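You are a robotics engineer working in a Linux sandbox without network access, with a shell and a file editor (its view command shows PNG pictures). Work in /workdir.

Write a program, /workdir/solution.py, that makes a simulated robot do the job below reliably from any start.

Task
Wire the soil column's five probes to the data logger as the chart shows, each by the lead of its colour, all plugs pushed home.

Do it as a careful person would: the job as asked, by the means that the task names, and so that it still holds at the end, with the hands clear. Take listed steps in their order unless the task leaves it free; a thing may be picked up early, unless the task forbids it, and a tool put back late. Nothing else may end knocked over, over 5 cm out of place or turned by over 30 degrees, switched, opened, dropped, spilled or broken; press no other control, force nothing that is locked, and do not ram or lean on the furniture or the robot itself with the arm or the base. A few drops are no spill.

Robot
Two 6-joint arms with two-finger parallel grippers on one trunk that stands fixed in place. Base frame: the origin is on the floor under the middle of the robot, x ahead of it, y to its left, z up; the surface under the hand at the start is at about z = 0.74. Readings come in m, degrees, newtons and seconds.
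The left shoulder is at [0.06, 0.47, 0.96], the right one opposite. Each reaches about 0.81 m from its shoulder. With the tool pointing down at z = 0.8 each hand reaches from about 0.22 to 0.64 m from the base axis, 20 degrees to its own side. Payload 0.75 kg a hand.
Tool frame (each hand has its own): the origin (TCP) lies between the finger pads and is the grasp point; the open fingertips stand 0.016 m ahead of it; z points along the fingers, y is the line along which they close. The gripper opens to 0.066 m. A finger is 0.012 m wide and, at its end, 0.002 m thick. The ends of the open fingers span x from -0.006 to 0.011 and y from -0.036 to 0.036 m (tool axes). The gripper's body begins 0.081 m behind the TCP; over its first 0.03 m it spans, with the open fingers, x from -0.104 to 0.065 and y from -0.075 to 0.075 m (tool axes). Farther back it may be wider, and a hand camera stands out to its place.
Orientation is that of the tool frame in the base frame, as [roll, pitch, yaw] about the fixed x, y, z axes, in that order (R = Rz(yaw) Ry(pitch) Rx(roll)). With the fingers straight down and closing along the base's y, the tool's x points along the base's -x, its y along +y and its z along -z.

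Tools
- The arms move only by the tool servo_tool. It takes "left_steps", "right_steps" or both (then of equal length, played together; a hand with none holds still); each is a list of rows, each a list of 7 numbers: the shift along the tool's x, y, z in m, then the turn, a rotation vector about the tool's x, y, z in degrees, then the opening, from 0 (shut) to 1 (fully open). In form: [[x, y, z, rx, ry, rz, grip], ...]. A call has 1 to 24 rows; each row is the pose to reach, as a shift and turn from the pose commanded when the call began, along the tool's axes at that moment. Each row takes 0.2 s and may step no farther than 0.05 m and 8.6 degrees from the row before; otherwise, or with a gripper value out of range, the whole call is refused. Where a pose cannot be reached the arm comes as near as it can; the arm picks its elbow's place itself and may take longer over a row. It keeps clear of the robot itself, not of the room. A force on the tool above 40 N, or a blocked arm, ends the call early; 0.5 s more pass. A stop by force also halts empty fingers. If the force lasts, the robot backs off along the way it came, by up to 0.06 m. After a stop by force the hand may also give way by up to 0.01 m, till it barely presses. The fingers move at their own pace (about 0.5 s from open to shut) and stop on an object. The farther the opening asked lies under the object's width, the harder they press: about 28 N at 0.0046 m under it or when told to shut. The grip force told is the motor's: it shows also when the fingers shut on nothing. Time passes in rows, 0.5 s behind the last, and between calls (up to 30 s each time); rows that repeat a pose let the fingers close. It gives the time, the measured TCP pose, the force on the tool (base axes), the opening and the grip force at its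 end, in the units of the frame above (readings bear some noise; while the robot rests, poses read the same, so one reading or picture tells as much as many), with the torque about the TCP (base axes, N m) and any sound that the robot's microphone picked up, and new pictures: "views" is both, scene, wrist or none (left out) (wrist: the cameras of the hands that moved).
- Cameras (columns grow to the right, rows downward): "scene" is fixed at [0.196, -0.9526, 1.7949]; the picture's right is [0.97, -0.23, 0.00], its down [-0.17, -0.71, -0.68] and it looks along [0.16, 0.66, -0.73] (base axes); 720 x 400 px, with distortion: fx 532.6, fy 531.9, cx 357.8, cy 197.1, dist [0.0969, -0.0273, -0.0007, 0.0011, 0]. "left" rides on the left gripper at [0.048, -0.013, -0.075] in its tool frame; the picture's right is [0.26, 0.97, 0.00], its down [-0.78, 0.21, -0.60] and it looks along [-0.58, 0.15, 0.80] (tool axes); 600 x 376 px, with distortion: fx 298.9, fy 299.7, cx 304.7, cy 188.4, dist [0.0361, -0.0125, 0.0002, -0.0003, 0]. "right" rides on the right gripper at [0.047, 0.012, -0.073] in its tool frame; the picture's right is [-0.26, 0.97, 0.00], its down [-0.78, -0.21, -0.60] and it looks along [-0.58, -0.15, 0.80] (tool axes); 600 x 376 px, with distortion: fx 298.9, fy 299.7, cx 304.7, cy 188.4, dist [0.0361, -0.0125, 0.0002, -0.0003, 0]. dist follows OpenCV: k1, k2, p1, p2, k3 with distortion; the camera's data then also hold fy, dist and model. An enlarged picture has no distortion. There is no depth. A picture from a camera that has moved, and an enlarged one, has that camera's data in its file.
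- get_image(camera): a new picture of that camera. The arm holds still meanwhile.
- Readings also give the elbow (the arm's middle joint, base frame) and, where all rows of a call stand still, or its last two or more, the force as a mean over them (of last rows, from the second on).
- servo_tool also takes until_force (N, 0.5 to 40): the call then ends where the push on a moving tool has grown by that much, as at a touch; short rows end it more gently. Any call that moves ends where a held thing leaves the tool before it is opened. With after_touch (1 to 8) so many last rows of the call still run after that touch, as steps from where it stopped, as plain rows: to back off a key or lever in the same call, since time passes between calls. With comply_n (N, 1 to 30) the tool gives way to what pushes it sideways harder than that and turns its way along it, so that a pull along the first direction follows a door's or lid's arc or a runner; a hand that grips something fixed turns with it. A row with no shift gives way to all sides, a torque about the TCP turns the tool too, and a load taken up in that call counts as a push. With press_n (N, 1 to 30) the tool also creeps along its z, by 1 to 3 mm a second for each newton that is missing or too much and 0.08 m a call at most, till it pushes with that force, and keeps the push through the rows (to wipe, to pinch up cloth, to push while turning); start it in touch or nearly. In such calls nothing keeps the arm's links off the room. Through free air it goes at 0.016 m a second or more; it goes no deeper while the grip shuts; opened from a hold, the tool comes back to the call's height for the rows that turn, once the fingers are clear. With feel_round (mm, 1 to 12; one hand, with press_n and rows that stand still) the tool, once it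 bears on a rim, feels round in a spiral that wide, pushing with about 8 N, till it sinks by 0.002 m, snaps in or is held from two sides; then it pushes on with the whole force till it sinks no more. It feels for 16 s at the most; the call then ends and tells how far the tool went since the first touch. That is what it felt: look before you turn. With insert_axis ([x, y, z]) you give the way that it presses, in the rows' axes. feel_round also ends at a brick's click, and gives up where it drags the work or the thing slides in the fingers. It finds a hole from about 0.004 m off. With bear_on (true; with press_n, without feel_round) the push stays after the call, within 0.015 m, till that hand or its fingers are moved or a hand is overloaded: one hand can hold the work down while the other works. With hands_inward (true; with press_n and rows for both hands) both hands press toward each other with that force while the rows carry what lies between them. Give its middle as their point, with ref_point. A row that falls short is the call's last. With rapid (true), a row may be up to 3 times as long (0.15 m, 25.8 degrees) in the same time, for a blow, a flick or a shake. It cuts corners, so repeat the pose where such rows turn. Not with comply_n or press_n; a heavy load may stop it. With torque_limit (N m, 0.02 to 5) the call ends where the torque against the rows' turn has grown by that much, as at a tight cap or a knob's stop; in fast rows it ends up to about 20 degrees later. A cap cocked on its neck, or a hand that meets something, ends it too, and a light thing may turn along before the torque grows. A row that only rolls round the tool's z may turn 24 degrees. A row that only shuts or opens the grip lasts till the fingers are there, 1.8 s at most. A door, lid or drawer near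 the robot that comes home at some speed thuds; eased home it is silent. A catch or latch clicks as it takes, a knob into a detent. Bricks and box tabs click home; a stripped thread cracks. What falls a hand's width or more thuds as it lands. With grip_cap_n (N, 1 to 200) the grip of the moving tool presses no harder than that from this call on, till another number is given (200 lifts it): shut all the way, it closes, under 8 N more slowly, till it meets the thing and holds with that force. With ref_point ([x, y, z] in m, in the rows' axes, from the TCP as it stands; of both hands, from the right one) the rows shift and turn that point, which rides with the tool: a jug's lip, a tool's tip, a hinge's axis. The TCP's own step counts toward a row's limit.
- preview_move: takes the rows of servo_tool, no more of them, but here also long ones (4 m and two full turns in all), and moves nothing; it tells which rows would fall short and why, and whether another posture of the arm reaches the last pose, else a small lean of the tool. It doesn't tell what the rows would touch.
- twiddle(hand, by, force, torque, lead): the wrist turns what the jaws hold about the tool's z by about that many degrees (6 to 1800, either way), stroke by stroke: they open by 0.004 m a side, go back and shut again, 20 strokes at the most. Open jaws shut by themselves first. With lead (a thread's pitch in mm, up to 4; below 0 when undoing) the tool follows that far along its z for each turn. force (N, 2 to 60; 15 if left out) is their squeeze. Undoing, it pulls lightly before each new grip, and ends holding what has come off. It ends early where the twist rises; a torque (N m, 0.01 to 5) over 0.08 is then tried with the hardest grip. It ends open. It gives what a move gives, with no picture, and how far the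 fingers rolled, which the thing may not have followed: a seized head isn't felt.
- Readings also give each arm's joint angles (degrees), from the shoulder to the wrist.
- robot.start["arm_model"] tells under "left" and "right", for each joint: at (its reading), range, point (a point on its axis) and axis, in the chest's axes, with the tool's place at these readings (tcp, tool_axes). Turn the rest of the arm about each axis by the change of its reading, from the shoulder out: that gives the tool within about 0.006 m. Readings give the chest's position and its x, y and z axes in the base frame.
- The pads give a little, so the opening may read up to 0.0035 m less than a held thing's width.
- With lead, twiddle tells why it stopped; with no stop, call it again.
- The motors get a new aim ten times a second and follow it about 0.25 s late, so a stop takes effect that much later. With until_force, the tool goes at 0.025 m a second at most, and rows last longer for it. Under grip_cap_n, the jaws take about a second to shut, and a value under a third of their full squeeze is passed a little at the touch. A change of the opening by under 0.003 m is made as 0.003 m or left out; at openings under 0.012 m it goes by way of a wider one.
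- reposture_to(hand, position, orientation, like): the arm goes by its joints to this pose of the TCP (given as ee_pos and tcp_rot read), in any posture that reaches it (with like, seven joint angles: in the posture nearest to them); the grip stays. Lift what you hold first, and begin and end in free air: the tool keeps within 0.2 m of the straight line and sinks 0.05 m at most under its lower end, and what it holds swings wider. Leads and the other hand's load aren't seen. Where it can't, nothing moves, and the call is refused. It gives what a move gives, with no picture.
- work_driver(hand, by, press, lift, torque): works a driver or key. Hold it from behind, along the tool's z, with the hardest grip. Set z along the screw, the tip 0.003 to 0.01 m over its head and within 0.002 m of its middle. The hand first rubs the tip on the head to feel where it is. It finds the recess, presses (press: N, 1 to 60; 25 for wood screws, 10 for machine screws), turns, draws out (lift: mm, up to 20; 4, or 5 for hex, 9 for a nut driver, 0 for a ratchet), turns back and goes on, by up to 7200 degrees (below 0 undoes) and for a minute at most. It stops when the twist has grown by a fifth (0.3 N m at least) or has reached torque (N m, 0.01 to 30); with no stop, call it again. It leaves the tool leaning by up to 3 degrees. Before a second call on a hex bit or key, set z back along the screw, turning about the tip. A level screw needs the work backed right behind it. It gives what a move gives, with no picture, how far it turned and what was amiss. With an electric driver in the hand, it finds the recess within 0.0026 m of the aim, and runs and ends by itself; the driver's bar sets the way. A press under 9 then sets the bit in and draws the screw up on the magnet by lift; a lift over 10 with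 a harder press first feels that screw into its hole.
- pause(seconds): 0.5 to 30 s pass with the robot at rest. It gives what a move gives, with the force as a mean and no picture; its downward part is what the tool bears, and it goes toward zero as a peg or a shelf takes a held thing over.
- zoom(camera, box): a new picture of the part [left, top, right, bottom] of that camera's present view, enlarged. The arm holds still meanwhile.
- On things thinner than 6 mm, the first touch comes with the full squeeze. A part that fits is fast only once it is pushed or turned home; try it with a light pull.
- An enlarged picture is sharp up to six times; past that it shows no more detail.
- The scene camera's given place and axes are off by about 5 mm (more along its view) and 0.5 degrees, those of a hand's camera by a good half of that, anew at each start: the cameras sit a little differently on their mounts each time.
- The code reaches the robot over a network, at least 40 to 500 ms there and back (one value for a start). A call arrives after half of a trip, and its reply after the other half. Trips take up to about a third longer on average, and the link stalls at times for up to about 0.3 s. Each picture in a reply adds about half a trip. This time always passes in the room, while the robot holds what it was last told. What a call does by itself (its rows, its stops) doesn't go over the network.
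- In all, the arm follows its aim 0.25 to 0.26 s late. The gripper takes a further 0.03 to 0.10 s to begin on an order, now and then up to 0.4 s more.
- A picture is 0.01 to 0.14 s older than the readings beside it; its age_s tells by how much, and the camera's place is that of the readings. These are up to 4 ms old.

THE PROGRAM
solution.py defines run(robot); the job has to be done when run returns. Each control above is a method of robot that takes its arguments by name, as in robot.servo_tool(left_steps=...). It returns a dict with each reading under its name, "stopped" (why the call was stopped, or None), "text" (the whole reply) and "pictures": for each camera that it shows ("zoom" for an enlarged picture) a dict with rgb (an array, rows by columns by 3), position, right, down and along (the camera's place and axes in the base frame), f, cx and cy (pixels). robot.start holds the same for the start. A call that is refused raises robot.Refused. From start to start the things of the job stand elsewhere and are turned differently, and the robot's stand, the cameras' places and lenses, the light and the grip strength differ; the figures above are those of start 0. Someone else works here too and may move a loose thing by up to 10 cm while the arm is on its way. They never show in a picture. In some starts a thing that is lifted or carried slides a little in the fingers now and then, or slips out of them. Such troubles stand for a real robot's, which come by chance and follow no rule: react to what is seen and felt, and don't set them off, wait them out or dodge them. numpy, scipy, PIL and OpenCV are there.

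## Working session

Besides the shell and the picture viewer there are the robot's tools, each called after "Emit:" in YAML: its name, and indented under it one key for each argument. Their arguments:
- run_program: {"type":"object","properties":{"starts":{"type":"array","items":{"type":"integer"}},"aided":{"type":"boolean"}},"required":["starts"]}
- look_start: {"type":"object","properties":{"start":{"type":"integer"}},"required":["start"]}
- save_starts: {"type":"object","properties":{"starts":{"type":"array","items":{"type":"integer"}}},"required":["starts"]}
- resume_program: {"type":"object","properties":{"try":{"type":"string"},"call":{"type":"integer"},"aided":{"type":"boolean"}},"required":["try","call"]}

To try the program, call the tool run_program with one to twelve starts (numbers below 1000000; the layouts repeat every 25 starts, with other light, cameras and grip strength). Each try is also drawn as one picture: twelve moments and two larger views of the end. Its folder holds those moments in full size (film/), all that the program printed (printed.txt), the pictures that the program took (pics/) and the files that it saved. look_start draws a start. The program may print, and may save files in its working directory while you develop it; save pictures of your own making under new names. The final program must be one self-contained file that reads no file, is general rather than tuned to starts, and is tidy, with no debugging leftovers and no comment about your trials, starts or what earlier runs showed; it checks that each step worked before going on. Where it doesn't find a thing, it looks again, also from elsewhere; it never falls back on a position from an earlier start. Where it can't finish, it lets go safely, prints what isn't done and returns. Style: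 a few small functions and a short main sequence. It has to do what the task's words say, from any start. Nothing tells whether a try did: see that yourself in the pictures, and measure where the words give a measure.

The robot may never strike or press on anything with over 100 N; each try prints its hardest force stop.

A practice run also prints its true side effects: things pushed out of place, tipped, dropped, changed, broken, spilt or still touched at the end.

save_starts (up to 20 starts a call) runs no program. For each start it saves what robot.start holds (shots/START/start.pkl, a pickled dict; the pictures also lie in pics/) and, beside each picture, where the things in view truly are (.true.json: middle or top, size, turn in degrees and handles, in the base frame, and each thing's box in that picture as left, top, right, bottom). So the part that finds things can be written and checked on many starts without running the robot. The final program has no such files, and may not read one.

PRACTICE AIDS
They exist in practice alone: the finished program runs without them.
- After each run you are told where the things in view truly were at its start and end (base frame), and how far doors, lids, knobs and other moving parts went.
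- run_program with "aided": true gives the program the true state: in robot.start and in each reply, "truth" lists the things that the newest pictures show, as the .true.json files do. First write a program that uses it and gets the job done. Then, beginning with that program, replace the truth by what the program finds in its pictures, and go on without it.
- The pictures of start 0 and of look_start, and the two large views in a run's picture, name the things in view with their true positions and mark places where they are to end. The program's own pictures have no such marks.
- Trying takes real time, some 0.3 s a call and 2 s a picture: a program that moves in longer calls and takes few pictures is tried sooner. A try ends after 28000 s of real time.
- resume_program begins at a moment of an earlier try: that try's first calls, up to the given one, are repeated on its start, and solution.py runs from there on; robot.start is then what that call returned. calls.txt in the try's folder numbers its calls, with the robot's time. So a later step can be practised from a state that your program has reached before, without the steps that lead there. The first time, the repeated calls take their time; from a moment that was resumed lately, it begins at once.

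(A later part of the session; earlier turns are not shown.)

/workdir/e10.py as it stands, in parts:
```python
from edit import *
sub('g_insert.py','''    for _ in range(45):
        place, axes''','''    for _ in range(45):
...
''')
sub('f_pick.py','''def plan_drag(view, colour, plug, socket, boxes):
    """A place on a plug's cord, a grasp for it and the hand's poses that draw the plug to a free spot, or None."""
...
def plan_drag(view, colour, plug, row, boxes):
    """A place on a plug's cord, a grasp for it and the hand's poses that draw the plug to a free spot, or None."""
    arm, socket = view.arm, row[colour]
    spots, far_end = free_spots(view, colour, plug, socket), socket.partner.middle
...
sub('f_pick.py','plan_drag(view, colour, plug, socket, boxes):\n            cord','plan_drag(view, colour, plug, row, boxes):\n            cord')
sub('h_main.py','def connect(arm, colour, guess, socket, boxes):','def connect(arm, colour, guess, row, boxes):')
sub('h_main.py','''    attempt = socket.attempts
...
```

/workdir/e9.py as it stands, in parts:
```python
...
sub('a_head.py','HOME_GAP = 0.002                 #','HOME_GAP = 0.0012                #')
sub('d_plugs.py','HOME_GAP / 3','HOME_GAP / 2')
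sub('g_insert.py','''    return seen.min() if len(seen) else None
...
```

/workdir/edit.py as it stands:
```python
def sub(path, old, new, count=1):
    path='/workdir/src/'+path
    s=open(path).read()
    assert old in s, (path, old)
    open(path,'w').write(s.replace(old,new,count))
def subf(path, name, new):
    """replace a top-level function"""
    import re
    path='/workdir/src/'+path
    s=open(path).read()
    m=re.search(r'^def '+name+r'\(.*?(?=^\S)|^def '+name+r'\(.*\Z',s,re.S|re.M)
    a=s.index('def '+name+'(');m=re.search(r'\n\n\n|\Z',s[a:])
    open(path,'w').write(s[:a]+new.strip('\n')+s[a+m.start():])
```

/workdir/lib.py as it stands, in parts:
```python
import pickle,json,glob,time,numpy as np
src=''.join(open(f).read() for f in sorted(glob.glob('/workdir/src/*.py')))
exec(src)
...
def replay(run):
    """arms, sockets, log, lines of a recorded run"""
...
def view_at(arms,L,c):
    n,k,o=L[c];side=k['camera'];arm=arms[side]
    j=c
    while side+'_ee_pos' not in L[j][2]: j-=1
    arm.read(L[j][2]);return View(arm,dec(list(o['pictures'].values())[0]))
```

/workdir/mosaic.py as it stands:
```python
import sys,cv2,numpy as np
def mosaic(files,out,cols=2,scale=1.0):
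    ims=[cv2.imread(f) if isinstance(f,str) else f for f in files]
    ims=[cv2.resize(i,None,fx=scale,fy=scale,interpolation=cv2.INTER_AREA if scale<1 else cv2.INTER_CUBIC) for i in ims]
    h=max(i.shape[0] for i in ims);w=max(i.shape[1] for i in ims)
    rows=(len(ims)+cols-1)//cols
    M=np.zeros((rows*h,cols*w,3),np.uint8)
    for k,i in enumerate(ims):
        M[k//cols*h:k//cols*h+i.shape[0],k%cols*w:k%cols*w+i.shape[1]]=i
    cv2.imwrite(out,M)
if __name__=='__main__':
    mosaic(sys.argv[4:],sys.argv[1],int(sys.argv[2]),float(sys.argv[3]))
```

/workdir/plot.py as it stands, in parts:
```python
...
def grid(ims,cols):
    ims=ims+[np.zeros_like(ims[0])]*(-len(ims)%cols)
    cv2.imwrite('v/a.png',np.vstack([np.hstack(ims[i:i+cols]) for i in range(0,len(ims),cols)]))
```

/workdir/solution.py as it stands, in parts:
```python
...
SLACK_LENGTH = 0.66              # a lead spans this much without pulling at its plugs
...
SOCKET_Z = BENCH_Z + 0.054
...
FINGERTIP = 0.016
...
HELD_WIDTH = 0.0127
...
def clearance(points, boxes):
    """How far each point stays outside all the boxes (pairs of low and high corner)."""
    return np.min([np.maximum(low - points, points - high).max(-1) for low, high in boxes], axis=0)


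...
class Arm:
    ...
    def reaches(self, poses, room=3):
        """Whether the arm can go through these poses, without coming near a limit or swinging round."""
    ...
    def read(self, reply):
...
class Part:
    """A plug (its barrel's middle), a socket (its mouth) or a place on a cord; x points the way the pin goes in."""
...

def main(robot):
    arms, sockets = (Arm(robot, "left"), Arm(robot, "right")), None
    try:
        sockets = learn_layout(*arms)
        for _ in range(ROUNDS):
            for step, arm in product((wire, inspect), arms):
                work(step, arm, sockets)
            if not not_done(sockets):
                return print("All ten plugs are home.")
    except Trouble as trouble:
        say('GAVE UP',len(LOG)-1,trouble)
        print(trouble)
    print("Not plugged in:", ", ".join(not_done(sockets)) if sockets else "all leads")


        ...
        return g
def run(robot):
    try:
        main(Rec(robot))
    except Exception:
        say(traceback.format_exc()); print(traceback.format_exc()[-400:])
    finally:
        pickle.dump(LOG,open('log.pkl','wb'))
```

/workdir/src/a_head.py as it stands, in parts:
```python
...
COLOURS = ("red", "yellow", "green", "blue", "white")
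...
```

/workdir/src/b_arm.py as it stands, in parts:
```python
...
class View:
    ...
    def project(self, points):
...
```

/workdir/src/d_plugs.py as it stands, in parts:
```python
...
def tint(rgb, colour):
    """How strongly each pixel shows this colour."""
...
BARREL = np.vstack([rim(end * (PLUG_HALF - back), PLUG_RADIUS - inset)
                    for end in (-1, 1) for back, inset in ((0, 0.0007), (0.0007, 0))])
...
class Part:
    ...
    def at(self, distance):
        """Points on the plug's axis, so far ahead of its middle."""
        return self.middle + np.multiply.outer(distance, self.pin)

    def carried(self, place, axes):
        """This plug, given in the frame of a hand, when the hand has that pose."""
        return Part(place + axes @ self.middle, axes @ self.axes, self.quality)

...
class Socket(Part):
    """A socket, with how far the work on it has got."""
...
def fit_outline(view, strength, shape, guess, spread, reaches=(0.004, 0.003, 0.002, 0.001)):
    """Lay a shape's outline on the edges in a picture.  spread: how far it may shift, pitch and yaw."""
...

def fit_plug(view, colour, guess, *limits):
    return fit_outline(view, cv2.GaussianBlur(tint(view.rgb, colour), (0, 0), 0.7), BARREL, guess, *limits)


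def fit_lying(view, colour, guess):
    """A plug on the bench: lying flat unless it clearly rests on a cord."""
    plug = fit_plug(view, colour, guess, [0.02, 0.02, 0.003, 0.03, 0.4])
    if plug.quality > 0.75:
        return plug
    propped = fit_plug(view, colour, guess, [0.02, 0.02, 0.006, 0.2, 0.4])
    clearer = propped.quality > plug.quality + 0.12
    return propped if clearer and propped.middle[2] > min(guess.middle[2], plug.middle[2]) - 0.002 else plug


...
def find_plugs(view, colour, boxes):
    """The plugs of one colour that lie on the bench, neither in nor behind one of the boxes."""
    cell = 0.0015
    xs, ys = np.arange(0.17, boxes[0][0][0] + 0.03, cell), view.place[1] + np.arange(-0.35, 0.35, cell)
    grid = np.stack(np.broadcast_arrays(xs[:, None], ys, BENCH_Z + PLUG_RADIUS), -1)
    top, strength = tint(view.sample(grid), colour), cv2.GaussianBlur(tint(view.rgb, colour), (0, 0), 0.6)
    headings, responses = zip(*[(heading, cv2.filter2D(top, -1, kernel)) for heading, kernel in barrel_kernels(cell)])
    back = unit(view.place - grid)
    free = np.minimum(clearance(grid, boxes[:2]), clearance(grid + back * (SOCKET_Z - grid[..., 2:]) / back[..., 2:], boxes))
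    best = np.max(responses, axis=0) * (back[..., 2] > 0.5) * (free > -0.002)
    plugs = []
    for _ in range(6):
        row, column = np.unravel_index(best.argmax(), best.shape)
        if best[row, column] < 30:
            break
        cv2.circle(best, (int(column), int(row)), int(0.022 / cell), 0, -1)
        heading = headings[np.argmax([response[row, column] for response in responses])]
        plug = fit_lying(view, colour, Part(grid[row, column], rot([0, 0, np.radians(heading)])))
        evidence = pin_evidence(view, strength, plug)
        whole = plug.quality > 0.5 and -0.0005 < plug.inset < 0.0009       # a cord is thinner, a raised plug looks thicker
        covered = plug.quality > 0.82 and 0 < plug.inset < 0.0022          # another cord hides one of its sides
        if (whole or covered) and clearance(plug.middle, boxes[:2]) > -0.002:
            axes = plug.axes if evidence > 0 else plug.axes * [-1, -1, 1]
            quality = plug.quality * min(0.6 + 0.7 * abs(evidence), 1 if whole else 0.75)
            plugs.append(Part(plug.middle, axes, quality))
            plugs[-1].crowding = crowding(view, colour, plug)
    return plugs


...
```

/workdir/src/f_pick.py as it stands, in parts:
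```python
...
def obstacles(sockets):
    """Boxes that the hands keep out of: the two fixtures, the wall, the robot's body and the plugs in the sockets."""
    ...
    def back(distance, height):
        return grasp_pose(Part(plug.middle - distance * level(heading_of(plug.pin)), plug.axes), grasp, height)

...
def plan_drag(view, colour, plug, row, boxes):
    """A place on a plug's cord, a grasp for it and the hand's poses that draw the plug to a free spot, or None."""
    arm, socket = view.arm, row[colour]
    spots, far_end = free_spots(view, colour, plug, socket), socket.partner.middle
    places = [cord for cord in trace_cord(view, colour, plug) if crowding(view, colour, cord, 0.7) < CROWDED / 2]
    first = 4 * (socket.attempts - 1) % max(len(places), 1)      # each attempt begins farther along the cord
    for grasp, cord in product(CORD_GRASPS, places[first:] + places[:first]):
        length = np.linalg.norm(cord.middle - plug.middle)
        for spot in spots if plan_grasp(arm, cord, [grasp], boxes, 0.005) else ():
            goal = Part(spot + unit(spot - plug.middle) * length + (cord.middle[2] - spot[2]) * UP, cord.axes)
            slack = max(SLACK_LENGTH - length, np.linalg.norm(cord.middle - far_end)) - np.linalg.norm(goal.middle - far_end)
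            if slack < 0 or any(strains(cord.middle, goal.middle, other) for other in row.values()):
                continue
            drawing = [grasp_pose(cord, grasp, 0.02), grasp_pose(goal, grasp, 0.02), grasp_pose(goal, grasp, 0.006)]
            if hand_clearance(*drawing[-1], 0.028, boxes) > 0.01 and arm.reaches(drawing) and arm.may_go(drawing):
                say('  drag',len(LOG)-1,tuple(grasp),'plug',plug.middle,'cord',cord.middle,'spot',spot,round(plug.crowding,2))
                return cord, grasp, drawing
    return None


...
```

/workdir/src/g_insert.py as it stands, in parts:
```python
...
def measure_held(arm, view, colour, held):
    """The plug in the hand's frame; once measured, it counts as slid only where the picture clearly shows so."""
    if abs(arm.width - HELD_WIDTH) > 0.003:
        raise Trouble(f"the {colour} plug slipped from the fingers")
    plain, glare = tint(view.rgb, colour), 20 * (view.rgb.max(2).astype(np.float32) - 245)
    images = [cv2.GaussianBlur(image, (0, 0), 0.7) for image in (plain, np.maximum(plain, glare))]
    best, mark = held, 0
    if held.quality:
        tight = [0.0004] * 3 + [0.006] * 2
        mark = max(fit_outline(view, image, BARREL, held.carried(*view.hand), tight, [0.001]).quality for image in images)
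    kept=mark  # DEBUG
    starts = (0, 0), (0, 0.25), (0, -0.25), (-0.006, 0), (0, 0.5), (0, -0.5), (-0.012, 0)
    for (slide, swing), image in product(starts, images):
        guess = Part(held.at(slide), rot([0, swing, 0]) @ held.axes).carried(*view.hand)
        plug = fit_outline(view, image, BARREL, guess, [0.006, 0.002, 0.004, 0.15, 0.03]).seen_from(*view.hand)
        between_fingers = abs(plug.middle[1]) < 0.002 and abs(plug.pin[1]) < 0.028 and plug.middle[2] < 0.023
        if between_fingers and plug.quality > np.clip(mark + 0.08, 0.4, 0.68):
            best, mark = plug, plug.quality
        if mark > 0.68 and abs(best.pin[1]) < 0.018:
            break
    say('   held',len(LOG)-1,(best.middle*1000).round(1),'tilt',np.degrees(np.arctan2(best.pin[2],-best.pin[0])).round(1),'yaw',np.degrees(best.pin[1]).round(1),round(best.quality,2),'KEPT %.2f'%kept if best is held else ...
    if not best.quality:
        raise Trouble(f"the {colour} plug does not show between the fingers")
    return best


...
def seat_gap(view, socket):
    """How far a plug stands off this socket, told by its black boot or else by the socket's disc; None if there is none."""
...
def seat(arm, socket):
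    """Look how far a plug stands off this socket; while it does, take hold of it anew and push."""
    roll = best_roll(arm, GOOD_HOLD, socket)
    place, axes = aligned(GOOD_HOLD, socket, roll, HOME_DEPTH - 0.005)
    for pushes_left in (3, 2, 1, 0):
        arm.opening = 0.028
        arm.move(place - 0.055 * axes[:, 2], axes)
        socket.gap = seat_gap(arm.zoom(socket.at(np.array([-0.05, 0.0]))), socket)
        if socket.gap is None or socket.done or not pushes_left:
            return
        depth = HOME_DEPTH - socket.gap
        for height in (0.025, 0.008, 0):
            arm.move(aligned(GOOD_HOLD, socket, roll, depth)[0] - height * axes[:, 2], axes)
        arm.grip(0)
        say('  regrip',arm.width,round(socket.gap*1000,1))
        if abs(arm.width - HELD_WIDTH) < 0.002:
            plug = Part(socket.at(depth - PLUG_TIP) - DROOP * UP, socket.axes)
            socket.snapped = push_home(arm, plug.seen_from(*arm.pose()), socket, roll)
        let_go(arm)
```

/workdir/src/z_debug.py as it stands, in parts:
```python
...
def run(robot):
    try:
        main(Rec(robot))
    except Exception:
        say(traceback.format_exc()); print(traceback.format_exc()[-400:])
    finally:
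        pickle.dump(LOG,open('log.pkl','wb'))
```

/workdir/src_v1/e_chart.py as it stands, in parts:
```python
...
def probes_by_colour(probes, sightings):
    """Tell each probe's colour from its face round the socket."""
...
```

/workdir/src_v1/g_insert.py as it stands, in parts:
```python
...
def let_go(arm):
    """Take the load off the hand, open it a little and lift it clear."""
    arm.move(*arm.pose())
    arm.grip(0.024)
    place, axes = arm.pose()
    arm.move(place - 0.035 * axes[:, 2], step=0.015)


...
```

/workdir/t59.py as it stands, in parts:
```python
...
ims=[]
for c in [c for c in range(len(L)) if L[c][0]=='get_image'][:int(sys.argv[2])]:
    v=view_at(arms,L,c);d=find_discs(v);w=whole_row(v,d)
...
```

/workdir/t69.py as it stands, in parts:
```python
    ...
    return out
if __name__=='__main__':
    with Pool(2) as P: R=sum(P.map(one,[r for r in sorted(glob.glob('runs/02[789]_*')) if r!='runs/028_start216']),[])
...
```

```bash
cd /workdir; cat > t72.py <<'EOF'
from lib import *
import lib,sys
from multiprocessing import Pool
lib.say=lambda *a:None
real=lib.strains
def one(run):
    arms,socks,L,lines=replay(run);out=[]
    S={arms[s]:socks[s] for s in arms}
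    for s in socks.values():
        for k in s: s[k]=Socket(s[k].middle,s[k].axes)
    for k in COLOURS: socks['right'][k].partner=socks['left'][k];socks['left'][k].partner=socks['right'][k]
    for i,l in enumerate(lines):
        if l.startswith('=='): side,col=l.split()[1:3];socks[side][col].attempts+=1
        if l.startswith('   push') and 'SNAP' in l: socks[side][col].gap=0
        m=re.match(r'  close (\d+) \[\(',l)
        if m: cl=int(m[1])
        m=re.match(r'  drag (\d+) .*plug \[([^\]]*)\]',l)
        if m and side=='right':
            c=int(m[1])
            while L[c][0]!='get_image': c-=1
            B=obstacles(S);v=view_at(arms,L,cl);pm=np.array(m[2].split(),float)
            ps=find_plugs(v,col,B)
            if not ps: continue
            p=min(ps,key=lambda p:np.linalg.norm(p.middle-pm))
            v=view_at(arms,L,c);v.arm.may_go=lambda p:True;v.arm.view=v
            r=[]
            for f in (lambda *a:False,real):
                lib.strains=f;q=lib.plan_drag(v,col,p,socks[side],B);r.append(q and (q[0].middle[:2].round(3).tolist(),q[2][-1][0][:2].round(3).tolist()))
            out.append((run[5:],c,col,p.middle[:2].round(3).tolist(),r))
    return out
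if __name__=='__main__':
    with Pool(2) as P: R=sum(P.map(one,sorted(glob.glob('runs/02[89]_*')),1),[])
    print(len(R))
    for r in R:
        if r[4][0]!=r[4][1]: print(*r)
EOF
time python t72.py; cat t69.py | head -30
```

```text
from lib import *
from multiprocessing import Pool
def one(run):
    arms,socks,L,lines=replay(run);out=[]
    for l in lines:
        m=re.match(r'   seat (\d+) \[([^\]]*)\]',l)
        if m:
            c=int(m[1]);v=view_at(arms,L,c);g=np.array(m[2].split(),float)
            col,s=min(socks[v.arm.side].items(),key=lambda k:np.linalg.norm(v.project(k[1].at(-0.025))-[300,188]))
            line=v.sample(s.middle+np.outer(np.linspace(-0.007,0.009,33),UP)[None]).max(2)[0].astype(float)
            out.append((run[5:8]+run[14:],c,v.arm.side,col,g.min() if len(g) else None,[np.sum(line<k*line.max())*0.5 for k in (0.3,0.4)]))
    return out
if __name__=='__main__':
    with Pool(2) as P: R=sum(P.map(one,[r for r in sorted(glob.glob('runs/02[789]_*')) if r!='runs/028_start216']),[])
    g=np.array([r[4] for r in R if r[4] is not None]);print(np.unique(g,return_counts=True))
    print('none',[(r[0],r[1],r[3],r[5]) for r in R if r[4] is None])
    print('off',[(r[0],r[1],r[4],r[5]) for r in R if r[4] is not None and r[4]>0.6])
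    H=np.array([r[5] for r in R if r[4] is not None and r[4]<0.6]);print(len(H),(H>0).sum(0),(H>1).sum(0),H.max(0))multiprocessing.pool.RemoteTraceback: 
"""
Traceback (most recent call last):
  File "/workdir/t72.py", line 11, in one
    for k in COLOURS: socks['right'][k].partner=socks['left'][k];socks['left'][k].partner=socks['right'][k]
                                                ~~~~~^^^^^^^^
KeyError: 'left'
"""

The above exception was the direct cause of the following exception:

Traceback (most recent call last):
  File "/workdir/t72.py", line 32, in <module>
    with Pool(2) as P: R=sum(P.map(one,sorted(glob.glob('runs/02[89]_*')),1),[])
                             ~~~~~^^^^^^^^^^^^^^^^^^^^^^^^^^^^^^^^^^^^^^^^^^
KeyError: 'left'

real	0m13.358s
user	0m20.509s
sys	0m0.666s
```

```bash
cd /workdir; sed -i "s#sorted(glob.glob('runs/02\[89\]_\*'))#[r for r in sorted(glob.glob('runs/02[789]_*')) if r!='runs/028_start216']#" t72.py; time python t72.py; grep -n "seat" runs/029_start236/out.txt | grep "\[\]"
```

```text
28
027_start109 746 red [0.459, -0.219] [([0.453, -0.182], [0.374, -0.149]), ([0.453, -0.182], [0.446, -0.109])]
027_start120 773 red [0.456, -0.228] [([0.443, -0.122], [0.382, -0.073]), ([0.443, -0.122], [0.391, -0.055])]
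027_start124 970 blue [0.407, -0.144] [([0.398, -0.067], [0.295, -0.044]), ([0.398, -0.067], [0.396, 0.004])]
028_start210 1101 yellow [0.418, -0.064] [([0.475, -0.071], [0.493, -0.225]), ([0.475, -0.071], [0.438, 0.055])]
029_start216 1402 yellow [0.467, -0.245] [([0.482, -0.21], [0.408, -0.085]), ([0.482, -0.21], [0.47, -0.14])]
029_start232 887 blue [0.38, -0.255] [([0.388, -0.168], [0.278, -0.132]), ([0.388, -0.168], [0.397, -0.034])]
029_start234 895 yellow [0.517, -0.255] [([0.507, -0.1], [0.367, -0.065]), ([0.515, -0.217], [0.438, -0.126])]
029_start236 1045 red [0.442, -0.119] [([0.497, -0.106], [0.318, -0.096]), ([0.497, -0.106], [0.464, 0.002])]
631:   seat 1197 [] 0.87
671:   seat 1325 [] 0.89
711:   seat 1451 [] 0.89
real	0m16.769s
user	0m27.501s
sys	0m0.691s
```

```bash
cd /workdir; cat > t73.py <<'EOF'
from lib import *
import lib
lib.say=lambda *a:None
for run in sorted(glob.glob('runs/02[6789]_*')):
    if not any(re.match(r'   seat \d+ \[\]',l) for l in open(run+'/out.txt')): continue
    arms,socks,L,lines=replay(run)
    for l in lines:
        m=re.match(r'   seat (\d+) \[\]',l)
        if m:
            c=int(m[1]);v=view_at(arms,L,c)
            col,s=min(socks[v.arm.side].items(),key=lambda k:np.linalg.norm(v.project(k[1].at(-0.025))-[300,188]))
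            print(run[5:],c,v.arm.side,col,seat_gap(v,s))
EOF
python t73.py
```

```text
026_start27 849 right blue None
026_start28 1065 right green None
026_start28 1783 right green None
026_start28 1846 right green None
026_start28 1914 right green None
026_start39 439 left red None
027_start103 1174 left yellow None
027_start103 1432 left red None
027_start103 1736 left red None
027_start107 1181 left blue None
027_start107 1246 left blue None
027_start107 1310 left blue None
027_start109 1071 right blue None
028_start205 1523 left green 0.0
028_start205 1623 right blue None
028_start205 1795 left green 0.0
028_start205 1895 right blue None
028_start205 2072 left green 0.0
028_start205 2183 right blue None
029_start232 980 right blue None
029_start232 1002 right red None
029_start236 1197 left green 0.0
029_start236 1325 left green 0.0
029_start236 1451 left green 0.0
```

```bash
cd /workdir; grep -l Traceback runs/02[3-9]_*/out.txt; cat > e11.py <<'EOF'
from edit import *
sub('g_insert.py','''        if abs(arm.width - HELD_WIDTH) < 0.002:
            plug = Part(socket.at(depth''','''        if arm.width < HELD_WIDTH / 2:
            socket.gap = None
            return let_go(arm)
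        if abs(arm.width - HELD_WIDTH) < 0.002:
            plug = Part(socket.at(depth''')
EOF
python e11.py
cat > tidy.py <<'EOF'
import glob,re,ast,builtins
text=''.join(open(f).read() for f in sorted(glob.glob('src/*.py')) if 'z_debug' not in f)
lines=[l for l in text.split('\n') if not re.match(r'\s*(say|trace)\(',l) and '# DEBUG' not in l]
text='\n'.join(lines).replace('def main(robot):','def run(robot):').rstrip()+'\n'
tree=ast.parse(text)
open('solution.py','w').write(text)
stored={n.id for n in ast.walk(tree) if isinstance(n,ast.Name) and isinstance(n.ctx,ast.Store)}|{n.name for n in ast.walk(tree) if isinstance(n,(ast.FunctionDef,ast.ClassDef))}
imports={a.asname or a.name for n in ast.walk(tree) if isinstance(n,(ast.Import,ast.ImportFrom)) for a in n.names}
loaded={n.id for n in ast.walk(tree) if isinstance(n,ast.Name) and isinstance(n.ctx,ast.Load)}
attrs={n.attr for n in ast.walk(tree) if isinstance(n,ast.Attribute) and isinstance(n.ctx,ast.Load)}
args={n.arg for n in ast.walk(tree) if isinstance(n,ast.arg)}|{n.name for n in ast.walk(tree) if isinstance(n,ast.ExceptHandler)}
print('unused',(stored|imports)-loaded-attrs)
print('undefined',loaded-stored-imports-args-set(dir(builtins)))
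print('attrs unused',{n.attr for n in ast.walk(tree) if isinstance(n,ast.Attribute) and isinstance(n.ctx,ast.Store)}-attrs)
for f in ast.walk(tree):
    if isinstance(f,ast.FunctionDef):
        L={n.id for n in ast.walk(f) if isinstance(n,ast.Name) and isinstance(n.ctx,ast.Load)}
        S={n.id for n in ast.walk(f) if isinstance(n,ast.Name) and isinstance(n.ctx,ast.Store)}|{a.arg for a in f.args.args}
        if S-L-{'_','self'}: print(f.name,'unused',S-L-{'_','self'})
print(len(text.split('\n')),'lines; longest',max(map(len,text.split('\n'))))
EOF
python tidy.py; awk 'length>120{print FILENAME": "FNR": "length": "$0}' solution.py; grep -n -i "debug\|say(\|LOG\b\|open(" solution.py; grep -n "^$" solution.py | awk -F: 'p+1==$1&&pp+2==$1{print "3 blank",$1}{pp=p;p=$1}'
```

```text
unused {'_'}
undefined set()
attrs unused set()
1358 lines; longest 126
solution.py: 661: 125:     free = np.minimum(clearance(grid, boxes[:2]), clearance(grid + back * (SOCKET_Z - grid[..., 2:]) / back[..., 2:], boxes))
solution.py: 672: 123:         whole = plug.quality > 0.5 and -0.0005 < plug.inset < 0.0009       # a cord is thinner, a raised plug looks thicker
solution.py: 692: 122:     """The place a centimetre on where the picture best shows a cord that runs back from this one, or so far beside it."""
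solution.py: 720: 122:     cut = cv2.resize(mask[top:top + height, left:left + width].astype(np.float32), (18, 26), interpolation=cv2.INTER_AREA)
solution.py: 814: 121:         sheet(([-0.004, tip, FINGERTIP], [0.009, tip, FINGERTIP]), ([-0.03, knuckle, -0.053], [0.022, knuckle, -0.053])),
solution.py: 856: 125:     """Pictures of a plug from each of these sides in turn (degrees from the way its pin points); wide ones show its cord."""
solution.py: 975: 125:     before, after = (np.linalg.norm(place - [socket.middle, socket.partner.middle], axis=1).sum() for place in (start, goal))
solution.py: 990: 125:             slack = max(SLACK_LENGTH - length, np.linalg.norm(cord.middle - far_end)) - np.linalg.norm(goal.middle - far_end)
solution.py: 1026: 122:     """Poses along a path (pairs of ahead and up) over a spot on the bench, for the first heading that the arm reaches."""
solution.py: 1073: 122:         mark = max(fit_outline(view, image, BARREL, held.carried(*view.hand), tight, [0.001]).quality for image in images)
solution.py: 1209: 124:     """How far a plug stands off this socket, told by its black boot or else by the socket's disc; None if there is none."""
solution.py: 1325: 126:     sockets = {left: probes_by_colour(probes, sightings), right: {colour: inputs[channels[colour] - 1] for colour in COLOURS}}
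```

```bash
cd /workdir; cat > e12.py <<'EOF'
from edit import *
sub('d_plugs.py','''    free = np.minimum(clearance(grid, boxes[:2]), clearance(grid + back * (SOCKET_Z - grid[..., 2:]) / back[..., 2:], boxes))
''','''    in_sight = grid + back * (SOCKET_Z - grid[..., 2:]) / back[..., 2:]
    free = np.minimum(clearance(grid, boxes[:2]), clearance(in_sight, boxes))
''')
sub('d_plugs.py','0.0009       # a cord is','0.0009    # a cord is')
sub('d_plugs.py','0.0022          # another','0.0022       # another')
sub('d_plugs.py','The place a centimetre on where the picture best shows a cord that runs back from this one, or so far beside it.','The place a centimetre on where a cord shows best that runs back from this one, or so far beside it.')
sub('e_chart.py','''    cut = cv2.resize(mask[top:top + height, left:left + width].astype(np.float32), (18, 26), interpolation=cv2.INTER_AREA)
''','''    cut = mask[top:top + height, left:left + width].astype(np.float32)
    cut = cv2.resize(cut, (18, 26), interpolation=cv2.INTER_AREA)
''')
sub('f_pick.py','''[0.009, tip, FINGERTIP]), ([-0.03''','''[0.009, tip, FINGERTIP]),
              ([-0.03''')
sub('f_pick.py','Pictures of a plug from each of these sides in turn (degrees from the way its pin points); wide ones show its cord.','Pictures of a plug from each of these sides in turn (degrees from its pin); wide ones show its cord.')
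sub('f_pick.py','''    before, after = (np.linalg.norm(place - [socket.middle, socket.partner.middle], axis=1).sum() for place in (start, goal))
''','''    ends = np.array([socket.middle, socket.partner.middle])
    before, after = (np.linalg.norm(place - ends, axis=1).sum() for place in (start, goal))
''')
sub('f_pick.py','''            slack = max(SLACK_LENGTH - length, np.linalg.norm(cord.middle - far_end)) - np.linalg.norm(goal.middle - far_end)
            if slack < 0 or any(''','''            taut = np.linalg.norm(goal.middle - far_end) > reach
            if taut or any(''')
sub('f_pick.py','''        length = np.linalg.norm(cord.middle - plug.middle)
''','''        length = np.linalg.norm(cord.middle - plug.middle)
        reach = max(SLACK_LENGTH - length, np.linalg.norm(cord.middle - far_end))
''')
sub('f_pick.py','Poses along a path (pairs of ahead and up) over a spot on the bench, for the first heading that the arm reaches.','Poses along a path (pairs of ahead and up) over a spot on the bench, for the first heading within reach.')
sub('g_insert.py','''        tight = [0.0004] * 3 + [0.006] * 2
        mark = max(fit_outline(view, image, BARREL, held.carried(*view.hand), tight, [0.001]).quality for image in images)
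''','''        guess, tight = held.carried(*view.hand), [0.0004] * 3 + [0.006] * 2
        mark = max(fit_outline(view, image, BARREL, guess, tight, [0.001]).quality for image in images)
''')
sub('g_insert.py','''    plain, glare = tint(view.rgb, colour), 20 * (view.rgb.max(2).astype(np.float32) - 245)
''','''    plain = tint(view.rgb, colour)
    glare = 20 * (view.rgb.max(2).astype(np.float32) - 245)      # it washes the colour out
''')
sub('g_insert.py',"How far a plug stands off this socket, told by its black boot or else by the socket's disc; None if there is none.","How far a plug stands off this socket, told by its black boot or else by the disc; None if there is none.")
sub('h_main.py','''probes_by_colour(probes, sightings), right: {colour''','''probes_by_colour(probes, sightings),
               right: {colour''')
sub('d_plugs.py','''def fit_plug(view, colour, guess, *limits):
    return fit_outline(view, cv2.GaussianBlur(tint(view.rgb, colour), (0, 0), 0.7), BARREL, guess, *limits)


def fit_lying''','def fit_lying')
sub('d_plugs.py','''    plug = fit_plug(view, colour, guess, [0.02, 0.02, 0.003''','''    strength = cv2.GaussianBlur(tint(view.rgb, colour), (0, 0), 0.7)
    plug = fit_outline(view, strength, BARREL, guess, [0.02, 0.02, 0.003''')
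sub('d_plugs.py','propped = fit_plug(view, colour, guess,','propped = fit_outline(view, strength, BARREL, guess,')
EOF
python e12.py; python tidy.py; awk 'length>120{print FILENAME": "FNR": "length": "$0}' solution.py; python t72.py | head -3; python t73.py | tail -2; cp solution.py solution_t1.py; cp -r src src_bak_t1
```

```text
unused {'_'}
undefined set()
attrs unused set()
1362 lines; longest 120
28
027_start109 746 red [0.459, -0.219] [([0.453, -0.182], [0.374, -0.149]), ([0.453, -0.182], [0.446, -0.109])]
027_start120 773 red [0.456, -0.228] [([0.443, -0.122], [0.382, -0.073]), ([0.443, -0.122], [0.391, -0.055])]
029_start236 1325 left green 0.0
029_start236 1451 left green 0.0
```

Emit:
run_program:
  starts: [300,301,302,306,308,310,313,314,315,317]

```text
start 300: the program ran to its end; ended at 1200 s after 1002 calls; force stops 0; side effects: none; picture: runs/030_start300/film.png
truly, at the start (base frame, m): red lead middle [0.492, -0.068, 0.743]; red plug middle [0.525, 0.294, 0.747], turned 180.0 degrees; red plug middle [0.458, -0.431, 0.747], turned -4.0 degrees; yellow lead middle [0.505, 0.019, 0.744]; yellow plug middle [0.519, 0.382, 0.747], turned -4.0 degrees; yellow plug middle [0.494, -0.345, 0.747], turned 177.0 degrees; green lead middle [0.262, -0.02, 0.743]; green plug middle [0.272, 0.344, 0.747], turned 178.0 degrees; green plug middle [0.253, -0.385, 0.747], turned 173.0 degrees; blue lead middle [0.374, 0.036, 0.743]; blue plug middle [0.368, 0.401, 0.747], turned 164.0 degrees; blue plug middle [0.379, -0.329, 0.747], turned -180.0 degrees; white lead middle [0.304, 0.015, 0.743]; white plug middle [0.312, 0.38, 0.747], turned 4.0 degrees; white plug middle [0.295, -0.35, 0.747], turned 178.0 degrees
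truly, at the end (base frame, m): red lead middle [0.435, 0.04, 0.758]; red plug middle [0.527, 0.32, 0.795], turned -87.0 degrees; red plug middle [0.527, -0.195, 0.795], turned -90.0 degrees; yellow lead middle [0.429, 0.005, 0.76]; yellow plug middle [0.527, 0.25, 0.795], turned -87.0 degrees; yellow plug middle [0.527, -0.15, 0.795], turned -88.0 degrees; green lead middle [0.418, -0.054, 0.758]; green plug middle [0.527, 0.18, 0.795], turned 88.0 degrees; green plug middle [0.527, -0.285, 0.795], turned -91.0 degrees; blue lead middle [0.384, -0.077, 0.759]; blue plug middle [0.526, 0.11, 0.795], turned -89.0 degrees; blue plug middle [0.527, -0.33, 0.795], turned -92.0 degrees; white lead middle [0.396, -0.043, 0.758]; white plug middle [0.527, 0.04, 0.795], turned -90.0 degrees; white plug middle [0.527, -0.24, 0.795], turned 92.0 degrees
All ten plugs are home.

start 301: the program ran to its end; ended at 1176 s after 977 calls; force stops 0; side effects: none; picture: runs/030_start301/film.png
truly, at the start (base frame, m): red lead middle [0.359, -0.072, 0.743]; red plug middle [0.363, 0.293, 0.747], turned 8.0 degrees; red plug middle [0.354, -0.437, 0.747], turned 0.0 degrees; yellow lead middle [0.49, -0.043, 0.743]; yellow plug middle [0.482, 0.322, 0.747], turned 3.0 degrees; yellow plug middle [0.498, -0.408, 0.747], turned 169.0 degrees; green lead middle [0.284, 0.061, 0.743]; green plug middle [0.286, 0.426, 0.747], turned 179.0 degrees; green plug middle [0.284, -0.304, 0.747], turned 172.0 degrees; blue lead middle [0.431, -0.082, 0.743]; blue plug middle [0.42, 0.283, 0.747], turned 165.0 degrees; blue plug middle [0.442, -0.447, 0.747], turned -179.0 degrees; white lead middle [0.303, -0.077, 0.743]; white plug middle [0.306, 0.288,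 0.747], turned 4.0 degrees; white plug middle [0.299, -0.442, 0.747], turned 179.0 degrees
truly, at the end (base frame, m): red lead middle [0.402, 0.052, 0.758]; red plug middle [0.527, 0.32, 0.795], turned 25.0 degrees; red plug middle [0.527, -0.195, 0.795], turned -90.0 degrees; yellow lead middle [0.436, 0.017, 0.758]; yellow plug middle [0.527, 0.25, 0.795], turned 90.0 degrees; yellow plug middle [0.527, -0.15, 0.795], turned 89.0 degrees; green lead middle [0.385, -0.024, 0.763]; green plug middle [0.527, 0.18, 0.795], turned 90.0 degrees; green plug middle [0.527, -0.285, 0.795], turned -88.0 degrees; blue lead middle [0.41, -0.088, 0.759]; blue plug middle [0.527, 0.11, 0.795], turned -89.0 degrees; blue plug middle [0.527, -0.33, 0.795], turned -88.0 degrees; white lead middle [0.361, -0.072, 0.757]; white plug middle [0.527, 0.04, 0.795], turned -90.0 degrees; white plug middle [0.527, -0.24, 0.795], turned -93.0 degrees
All ten plugs are home.

start 302: the program ran to its end; ended at 1589 s after 1026 calls; force stops 0; side effects: none; picture: runs/030_start302/film.png
truly, at the start (base frame, m): red lead middle [0.356, -0.043, 0.743]; red plug middle [0.339, 0.322, 0.747], turned 18.0 degrees; red plug middle [0.372, -0.407, 0.747], turned 4.0 degrees; yellow lead middle [0.51, 0.018, 0.744]; yellow plug middle [0.509, 0.377, 0.747], turned -5.0 degrees; yellow plug middle [0.511, -0.343, 0.747], turned 178.0 degrees; green lead middle [0.298, 0.002, 0.743]; green plug middle [0.28, 0.367, 0.747], turned -177.0 degrees; green plug middle [0.317, -0.362, 0.747], turned 173.0 degrees; blue lead middle [0.486, 0.093, 0.744]; blue plug middle [0.544, 0.448, 0.747], turned -5.0 degrees; blue plug middle [0.327, -0.224, 0.747], turned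 136.0 degrees; white lead middle [0.442, 0.002, 0.743]; white plug middle [0.429, 0.367, 0.747], turned 2.0 degrees; white plug middle [0.454, -0.363, 0.747], turned -179.0 degrees
truly, at the end (base frame, m): red lead middle [0.467, 0.087, 0.761]; red plug middle [0.577, 0.37, 0.795], turned -84.0 degrees; red plug middle [0.577, -0.145, 0.795], turned -90.0 degrees; yellow lead middle [0.493, 0.039, 0.757]; yellow plug middle [0.577, 0.3, 0.795], turned -85.0 degrees; yellow plug middle [0.577, -0.101, 0.795], turned -88.0 degrees; green lead middle [0.451, -0.022, 0.758]; green plug middle [0.577, 0.23, 0.795], turned 88.0 degrees; green plug middle [0.577, -0.235, 0.795], turned -93.0 degrees; blue lead middle [0.491, -0.009, 0.76]; blue plug middle [0.577, 0.16, 0.795], turned -89.0 degrees; blue plug middle [0.577, -0.28, 0.795], turned 90.0 degrees; white lead middle [0.487, -0.119, 0.761]; white plug middle [0.577, 0.09, 0.795], turned -90.0 degrees; white plug middle [0.577, -0.19, 0.795], turned -90.0 degrees
the white plug is held the wrong way round
All ten plugs are home.

start 306: the program ran to its end; ended at 1144 s after 920 calls; force stops 0; side effects: none; picture: runs/030_start306/film.png
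truly, at the start (base frame, m): red lead middle [0.423, -0.041, 0.744]; red plug middle [0.502, 0.316, 0.747], turned -18.0 degrees; red plug middle [0.38, -0.403, 0.747], turned 172.0 degrees; yellow lead middle [0.437, -0.073, 0.744]; yellow plug middle [0.382, 0.283, 0.747], turned 7.0 degrees; yellow plug middle [0.501, -0.43, 0.747], turned -174.0 degrees; green lead middle [0.317, -0.032, 0.743]; green plug middle [0.305, 0.333, 0.747], turned -178.0 degrees; green plug middle [0.331, -0.397, 0.747], turned 176.0 degrees; blue lead middle [0.464, 0.058, 0.746]; blue plug middle [0.476, 0.374, 0.749], turned 174.0 degrees; blue plug middle [0.451, -0.292, 0.747], turned 0.0 degrees; white lead middle [0.478, -0.001, 0.743]; white plug middle [0.445, 0.354, 0.747], turned -14.0 degrees; white plug middle [0.502, -0.364, 0.747], turned -175.0 degrees
truly, at the end (base frame, m): red lead middle [0.456, 0.093, 0.76]; red plug middle [0.577, 0.37, 0.795], turned -84.0 degrees; red plug middle [0.577, -0.145, 0.795], turned -89.0 degrees; yellow lead middle [0.441, 0.075, 0.759]; yellow plug middle [0.577, 0.3, 0.795], turned -88.0 degrees; yellow plug middle [0.577, -0.1, 0.795], turned -89.0 degrees; green lead middle [0.427, -0.015, 0.762]; green plug middle [0.577, 0.23, 0.795], turned 87.0 degrees; green plug middle [0.577, -0.235, 0.795], turned 83.0 degrees; blue lead middle [0.466, -0.012, 0.765]; blue plug middle [0.577, 0.16, 0.795], turned -94.0 degrees; blue plug middle [0.577, -0.28, 0.795], turned -88.0 degrees; white lead middle [0.477, -0.016, 0.761]; white plug middle [0.577, 0.09, 0.795], turned -91.0 degrees; white plug middle [0.577, -0.19, 0.795], turned -79.0 degrees
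All ten plugs are home.

start 308: the program ran to its end; ended at 1458 s after 1111 calls; force stops 0; side effects: none; picture: runs/030_start308/film.png
truly, at the start (base frame, m): red lead middle [0.341, -0.076, 0.743]; red plug middle [0.33, 0.286, 0.747], turned -178.0 degrees; red plug middle [0.372, -0.438, 0.747], turned 2.0 degrees; yellow lead middle [0.521, -0.027, 0.743]; yellow plug middle [0.549, 0.337, 0.747], turned -3.0 degrees; yellow plug middle [0.493, -0.39, 0.747], turned 151.0 degrees; green lead middle [0.427, -0.011, 0.743]; green plug middle [0.433, 0.354, 0.747], turned 179.0 degrees; green plug middle [0.423, -0.376, 0.747], turned 173.0 degrees; blue lead middle [0.565, 0.049, 0.743]; blue plug middle [0.568, 0.414, 0.747], turned 127.0 degrees; blue plug middle [0.561, -0.316, 0.747], turned 179.0 degrees; white lead middle [0.361, 0.064, 0.743]; white plug middle [0.362, 0.421, 0.747], turned -6.0 degrees; white plug middle [0.33, -0.296, 0.747], turned -175.0 degrees
truly, at the end (base frame, m): red lead middle [0.457, 0.086, 0.764]; red plug middle [0.577, 0.37, 0.795], turned -85.0 degrees; red plug middle [0.577, -0.145, 0.795], turned -89.0 degrees; yellow lead middle [0.494, 0.037, 0.759]; yellow plug middle [0.577, 0.3, 0.795], turned -87.0 degrees; yellow plug middle [0.577, -0.1, 0.795], turned -88.0 degrees; green lead middle [0.431, -0.007, 0.758]; green plug middle [0.577, 0.23, 0.795], turned -89.0 degrees; green plug middle [0.577, -0.235, 0.795], turned -91.0 degrees; blue lead middle [0.493, -0.016, 0.759]; blue plug middle [0.577, 0.16, 0.795], turned -91.0 degrees; blue plug middle [0.577, -0.28, 0.795], turned -89.0 degrees; white lead middle [0.427, 0.016, 0.759]; white plug middle [0.577, 0.09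, 0.795], turned -90.0 degrees; white plug middle [0.577, -0.19, 0.795], turned -93.0 degrees
the fingers did not close on the red plug alone
All ten plugs are home.

start 310: the program ran to its end; ended at 1762 s after 1211 calls; force stops 1, the hardest at 40 N; side effects: none; picture: runs/030_start310/film.png
truly, at the start (base frame, m): red lead middle [0.506, 0.004, 0.743]; red plug middle [0.572, 0.354, 0.747], turned 33.0 degrees; red plug middle [0.447, -0.352, 0.747], turned -6.0 degrees; yellow lead middle [0.543, 0.147, 0.743]; yellow plug middle [0.522, 0.509, 0.747], turned 5.0 degrees; yellow plug middle [0.564, -0.216, 0.747], turned 9.0 degrees; green lead middle [0.347, -0.019, 0.743]; green plug middle [0.325, 0.345, 0.747], turned -177.0 degrees; green plug middle [0.371, -0.383, 0.747], turned 178.0 degrees; blue lead middle [0.448, -0.026, 0.743]; blue plug middle [0.486, 0.337, 0.747], turned 127.0 degrees; blue plug middle [0.409, -0.389, 0.747], turned 173.0 degrees; white lead middle [0.375, 0.111, 0.743]; white plug middle [0.354, 0.476, 0.747], turned 8.0 degrees; white plug middle [0.394, -0.253, 0.747], turned -178.0 degrees
truly, at the end (base frame, m): red lead middle [0.447, 0.156, 0.758]; red plug middle [0.577, 0.42, 0.795], turned -87.0 degrees; red plug middle [0.577, -0.095, 0.795], turned -89.0 degrees; yellow lead middle [0.492, 0.082, 0.761]; yellow plug middle [0.577, 0.35, 0.795], turned 90.0 degrees; yellow plug middle [0.577, -0.05, 0.795], turned 90.0 degrees; green lead middle [0.429, 0.064, 0.76]; green plug middle [0.577, 0.28, 0.795], turned 86.0 degrees; green plug middle [0.577, -0.185, 0.795], turned -91.0 degrees; blue lead middle [0.452, 0.021, 0.759]; blue plug middle [0.577, 0.21, 0.795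], turned -87.0 degrees; blue plug middle [0.577, -0.23, 0.795], turned -91.0 degrees; white lead middle [0.4, 0.017, 0.758]; white plug middle [0.577, 0.14, 0.795], turned -89.0 degrees; white plug middle [0.577, -0.14, 0.795], turned -90.0 degrees
the yellow plug has to be gripped the other way round
All ten plugs are home.

start 313: the program ran to its end; ended at 1280 s after 1058 calls; force stops 0; side effects: none; picture: runs/030_start313/film.png
truly, at the start (base frame, m): red lead middle [0.5, 0.137, 0.743]; red plug middle [0.549, 0.495, 0.747], turned -5.0 degrees; red plug middle [0.355, -0.183, 0.747], turned 131.0 degrees; yellow lead middle [0.526, 0.056, 0.743]; yellow plug middle [0.514, 0.419, 0.747], turned -173.0 degrees; yellow plug middle [0.525, -0.305, 0.747], turned 14.0 degrees; green lead middle [0.294, -0.053, 0.743]; green plug middle [0.284, 0.312, 0.747], turned -179.0 degrees; green plug middle [0.306, -0.418, 0.747], turned 176.0 degrees; blue lead middle [0.461, -0.026, 0.743]; blue plug middle [0.524, 0.329, 0.751], turned 134.0 degrees; blue plug middle [0.434, -0.391, 0.747], turned 165.0 degrees; white lead middle [0.493, 0.154, 0.745]; white plug middle [0.462, 0.51, 0.747], turned 173.0 degrees; white plug middle [0.547, -0.195, 0.747], turned 2.0 degrees
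truly, at the end (base frame, m): red lead middle [0.46, 0.084, 0.762]; red plug middle [0.577, 0.37, 0.795], turned -89.0 degrees; red plug middle [0.577, -0.145, 0.795], turned -90.0 degrees; yellow lead middle [0.458, 0.084, 0.759]; yellow plug middle [0.577, 0.3, 0.795], turned 89.0 degrees; yellow plug middle [0.577, -0.1, 0.795], turned -89.0 degrees; green lead middle [0.432, 0.009, 0.76]; green plug middle [0.577, 0.23, 0.795], turned 89.0 degrees; green plug middle [0.577, -0.235, 0.795], turned -95.0 degrees; blue lead middle [0.437, -0.031, 0.758]; blue plug middle [0.577, 0.16, 0.795], turned -86.0 degrees; blue plug middle [0.577, -0.28, 0.795], turned -93.0 degrees; white lead middle [0.448, 0.03, 0.759]; white plug middle [0.577, 0.09, 0.795], turned -91.0 degrees; white plug middle [0.577, -0.19, 0.795], turned 90.0 degrees
All ten plugs are home.

start 314: the program ran to its end; ended at 1632 s after 1531 calls; force stops 1, the hardest at 40 N; side effects: none; picture: runs/030_start314/film.png
truly, at the start (base frame, m): red lead middle [0.346, -0.043, 0.743]; red plug middle [0.385, 0.32, 0.747], turned 1.0 degrees; red plug middle [0.308, -0.406, 0.747], turned -5.0 degrees; yellow lead middle [0.494, -0.04, 0.743]; yellow plug middle [0.506, 0.325, 0.747], turned 0.0 degrees; yellow plug middle [0.482, -0.405, 0.747], turned 154.0 degrees; green lead middle [0.342, 0.146, 0.743]; green plug middle [0.392, 0.506, 0.747], turned 170.0 degrees; green plug middle [0.287, -0.214, 0.747], turned 179.0 degrees; blue lead middle [0.436, 0.031, 0.743]; blue plug middle [0.407, 0.395, 0.747], turned 130.0 degrees; blue plug middle [0.464, -0.333, 0.747], turned -176.0 degrees; white lead middle [0.321, 0.075, 0.744]; white plug middle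 [0.329, 0.436, 0.747], turned -3.0 degrees; white plug middle [0.299, -0.282, 0.747], turned 164.0 degrees
truly, at the end (base frame, m): red lead middle [0.397, 0.113, 0.759]; red plug middle [0.527, 0.37, 0.795], turned -42.0 degrees; red plug middle [0.527, -0.145, 0.795], turned -92.0 degrees; yellow lead middle [0.399, 0.049, 0.765]; yellow plug middle [0.527, 0.3, 0.795], turned 95.0 degrees; yellow plug middle [0.527, -0.1, 0.795], turned -91.0 degrees; green lead middle [0.38, -0.013, 0.757]; green plug middle [0.527, 0.23, 0.795], turned 87.0 degrees; green plug middle [0.527, -0.235, 0.795], turned -94.0 degrees; blue lead middle [0.41, -0.001, 0.768]; blue plug middle [0.527, 0.16, 0.795], turned -82.0 degrees; blue plug middle [0.527, -0.28, 0.795], turned -89.0 degrees; white lead middle [0.364, -0.004, 0.761]; white plug middle [0.527, 0.09, 0.795], turned -91.0 degrees; white plug middle [0.527, -0.19, 0.795], turned -91.0 degrees
All ten plugs are home.

start 315: the program ran to its end; ended at 1210 s after 1021 calls; force stops 0; side effects: none; picture: runs/030_start315/film.png
truly, at the start (base frame, m): red lead middle [0.371, -0.046, 0.743]; red plug middle [0.388, 0.319, 0.747], turned 6.0 degrees; red plug middle [0.354, -0.41, 0.747], turned -2.0 degrees; yellow lead middle [0.506, 0.063, 0.743]; yellow plug middle [0.519, 0.428, 0.747], turned -1.0 degrees; yellow plug middle [0.493, -0.302, 0.747], turned 166.0 degrees; green lead middle [0.233, 0.106, 0.743]; green plug middle [0.237, 0.471, 0.747], turned 179.0 degrees; green plug middle [0.23, -0.259, 0.747], turned 174.0 degrees; blue lead middle [0.444, 0.178, 0.743]; blue plug middle [0.49, 0.54, 0.747], turned 156.0 degrees; blue plug middle [0.398, -0.184, 0.747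], turned 172.0 degrees; white lead middle [0.305, 0.084, 0.743]; white plug middle [0.283, 0.448, 0.747], turned 8.0 degrees; white plug middle [0.325, -0.281, 0.747], turned -178.0 degrees
truly, at the end (base frame, m): red lead middle [0.392, 0.154, 0.759]; red plug middle [0.526, 0.42, 0.795], turned -89.0 degrees; red plug middle [0.527, -0.095, 0.795], turned -92.0 degrees; yellow lead middle [0.424, 0.134, 0.759]; yellow plug middle [0.527, 0.35, 0.795], turned -84.0 degrees; yellow plug middle [0.527, -0.05, 0.795], turned -86.0 degrees; green lead middle [0.391, 0.081, 0.761]; green plug middle [0.527, 0.28, 0.795], turned -90.0 degrees; green plug middle [0.527, -0.185, 0.795], turned -90.0 degrees; blue lead middle [0.437, 0.049, 0.761]; blue plug middle [0.527, 0.21, 0.795], turned 90.0 degrees; blue plug middle [0.527, -0.23, 0.795], turned 82.0 degrees; white lead middle [0.361, 0.038, 0.76]; white plug middle [0.527, 0.14, 0.795], turned -89.0 degrees; white plug middle [0.527, -0.14, 0.795], turned -90.0 degrees
All ten plugs are home.

start 317: the program ran to its end; ended at 1268 s after 1090 calls; force stops 0; side effects: none; picture: runs/030_start317/film.png
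truly, at the start (base frame, m): red lead middle [0.479, -0.035, 0.743]; red plug middle [0.407, 0.319, 0.747], turned 19.0 degrees; red plug middle [0.54, -0.393, 0.747], turned 13.0 degrees; yellow lead middle [0.538, -0.056, 0.743]; yellow plug middle [0.48, 0.305, 0.747], turned 11.0 degrees; yellow plug middle [0.596, -0.416, 0.747], turned 102.0 degrees; green lead middle [0.355, 0.09, 0.744]; green plug middle [0.417, 0.448, 0.747], turned -10.0 degrees; green plug middle [0.3, -0.269, 0.747], turned 174.0 degrees; blue lead middle [0.351, -0.053, 0.743]; blue plug middle [0.345, 0.308, 0.747], turned 0.0 degrees; blue plug middle [0.349, -0.416, 0.747], turned 180.0 degrees; white lead middle [0.407, 0.131, 0.743]; white plug middle [0.471, 0.487, 0.747], turned -5.0 degrees; white plug middle [0.288, -0.207, 0.747], turned 145.0 degrees
truly, at the end (base frame, m): red lead middle [0.458, 0.091, 0.757]; red plug middle [0.577, 0.37, 0.795], turned -81.0 degrees; red plug middle [0.577, -0.145, 0.795], turned -91.0 degrees; yellow lead middle [0.465, 0.049, 0.757]; yellow plug middle [0.577, 0.3, 0.795], turned -88.0 degrees; yellow plug middle [0.577, -0.1, 0.795], turned -90.0 degrees; green lead middle [0.437, 0.023, 0.758]; green plug middle [0.577, 0.23, 0.795], turned -88.0 degrees; green plug middle [0.577, -0.235, 0.795], turned -92.0 degrees; blue lead middle [0.443, -0.02, 0.761]; blue plug middle [0.577, 0.16, 0.795], turned -89.0 degrees; blue plug middle [0.577, -0.28, 0.795], turned -91.0 degrees; white lead middle [0.452, 0.029, 0.758]; white plug middle [0.577, 0.09, 0.795], turned -90.0 degrees; white plug middle [0.577, -0.19, 0.794], turned 92.0 degrees
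the white plug sits badly in the fingers
All ten plugs are home.
```

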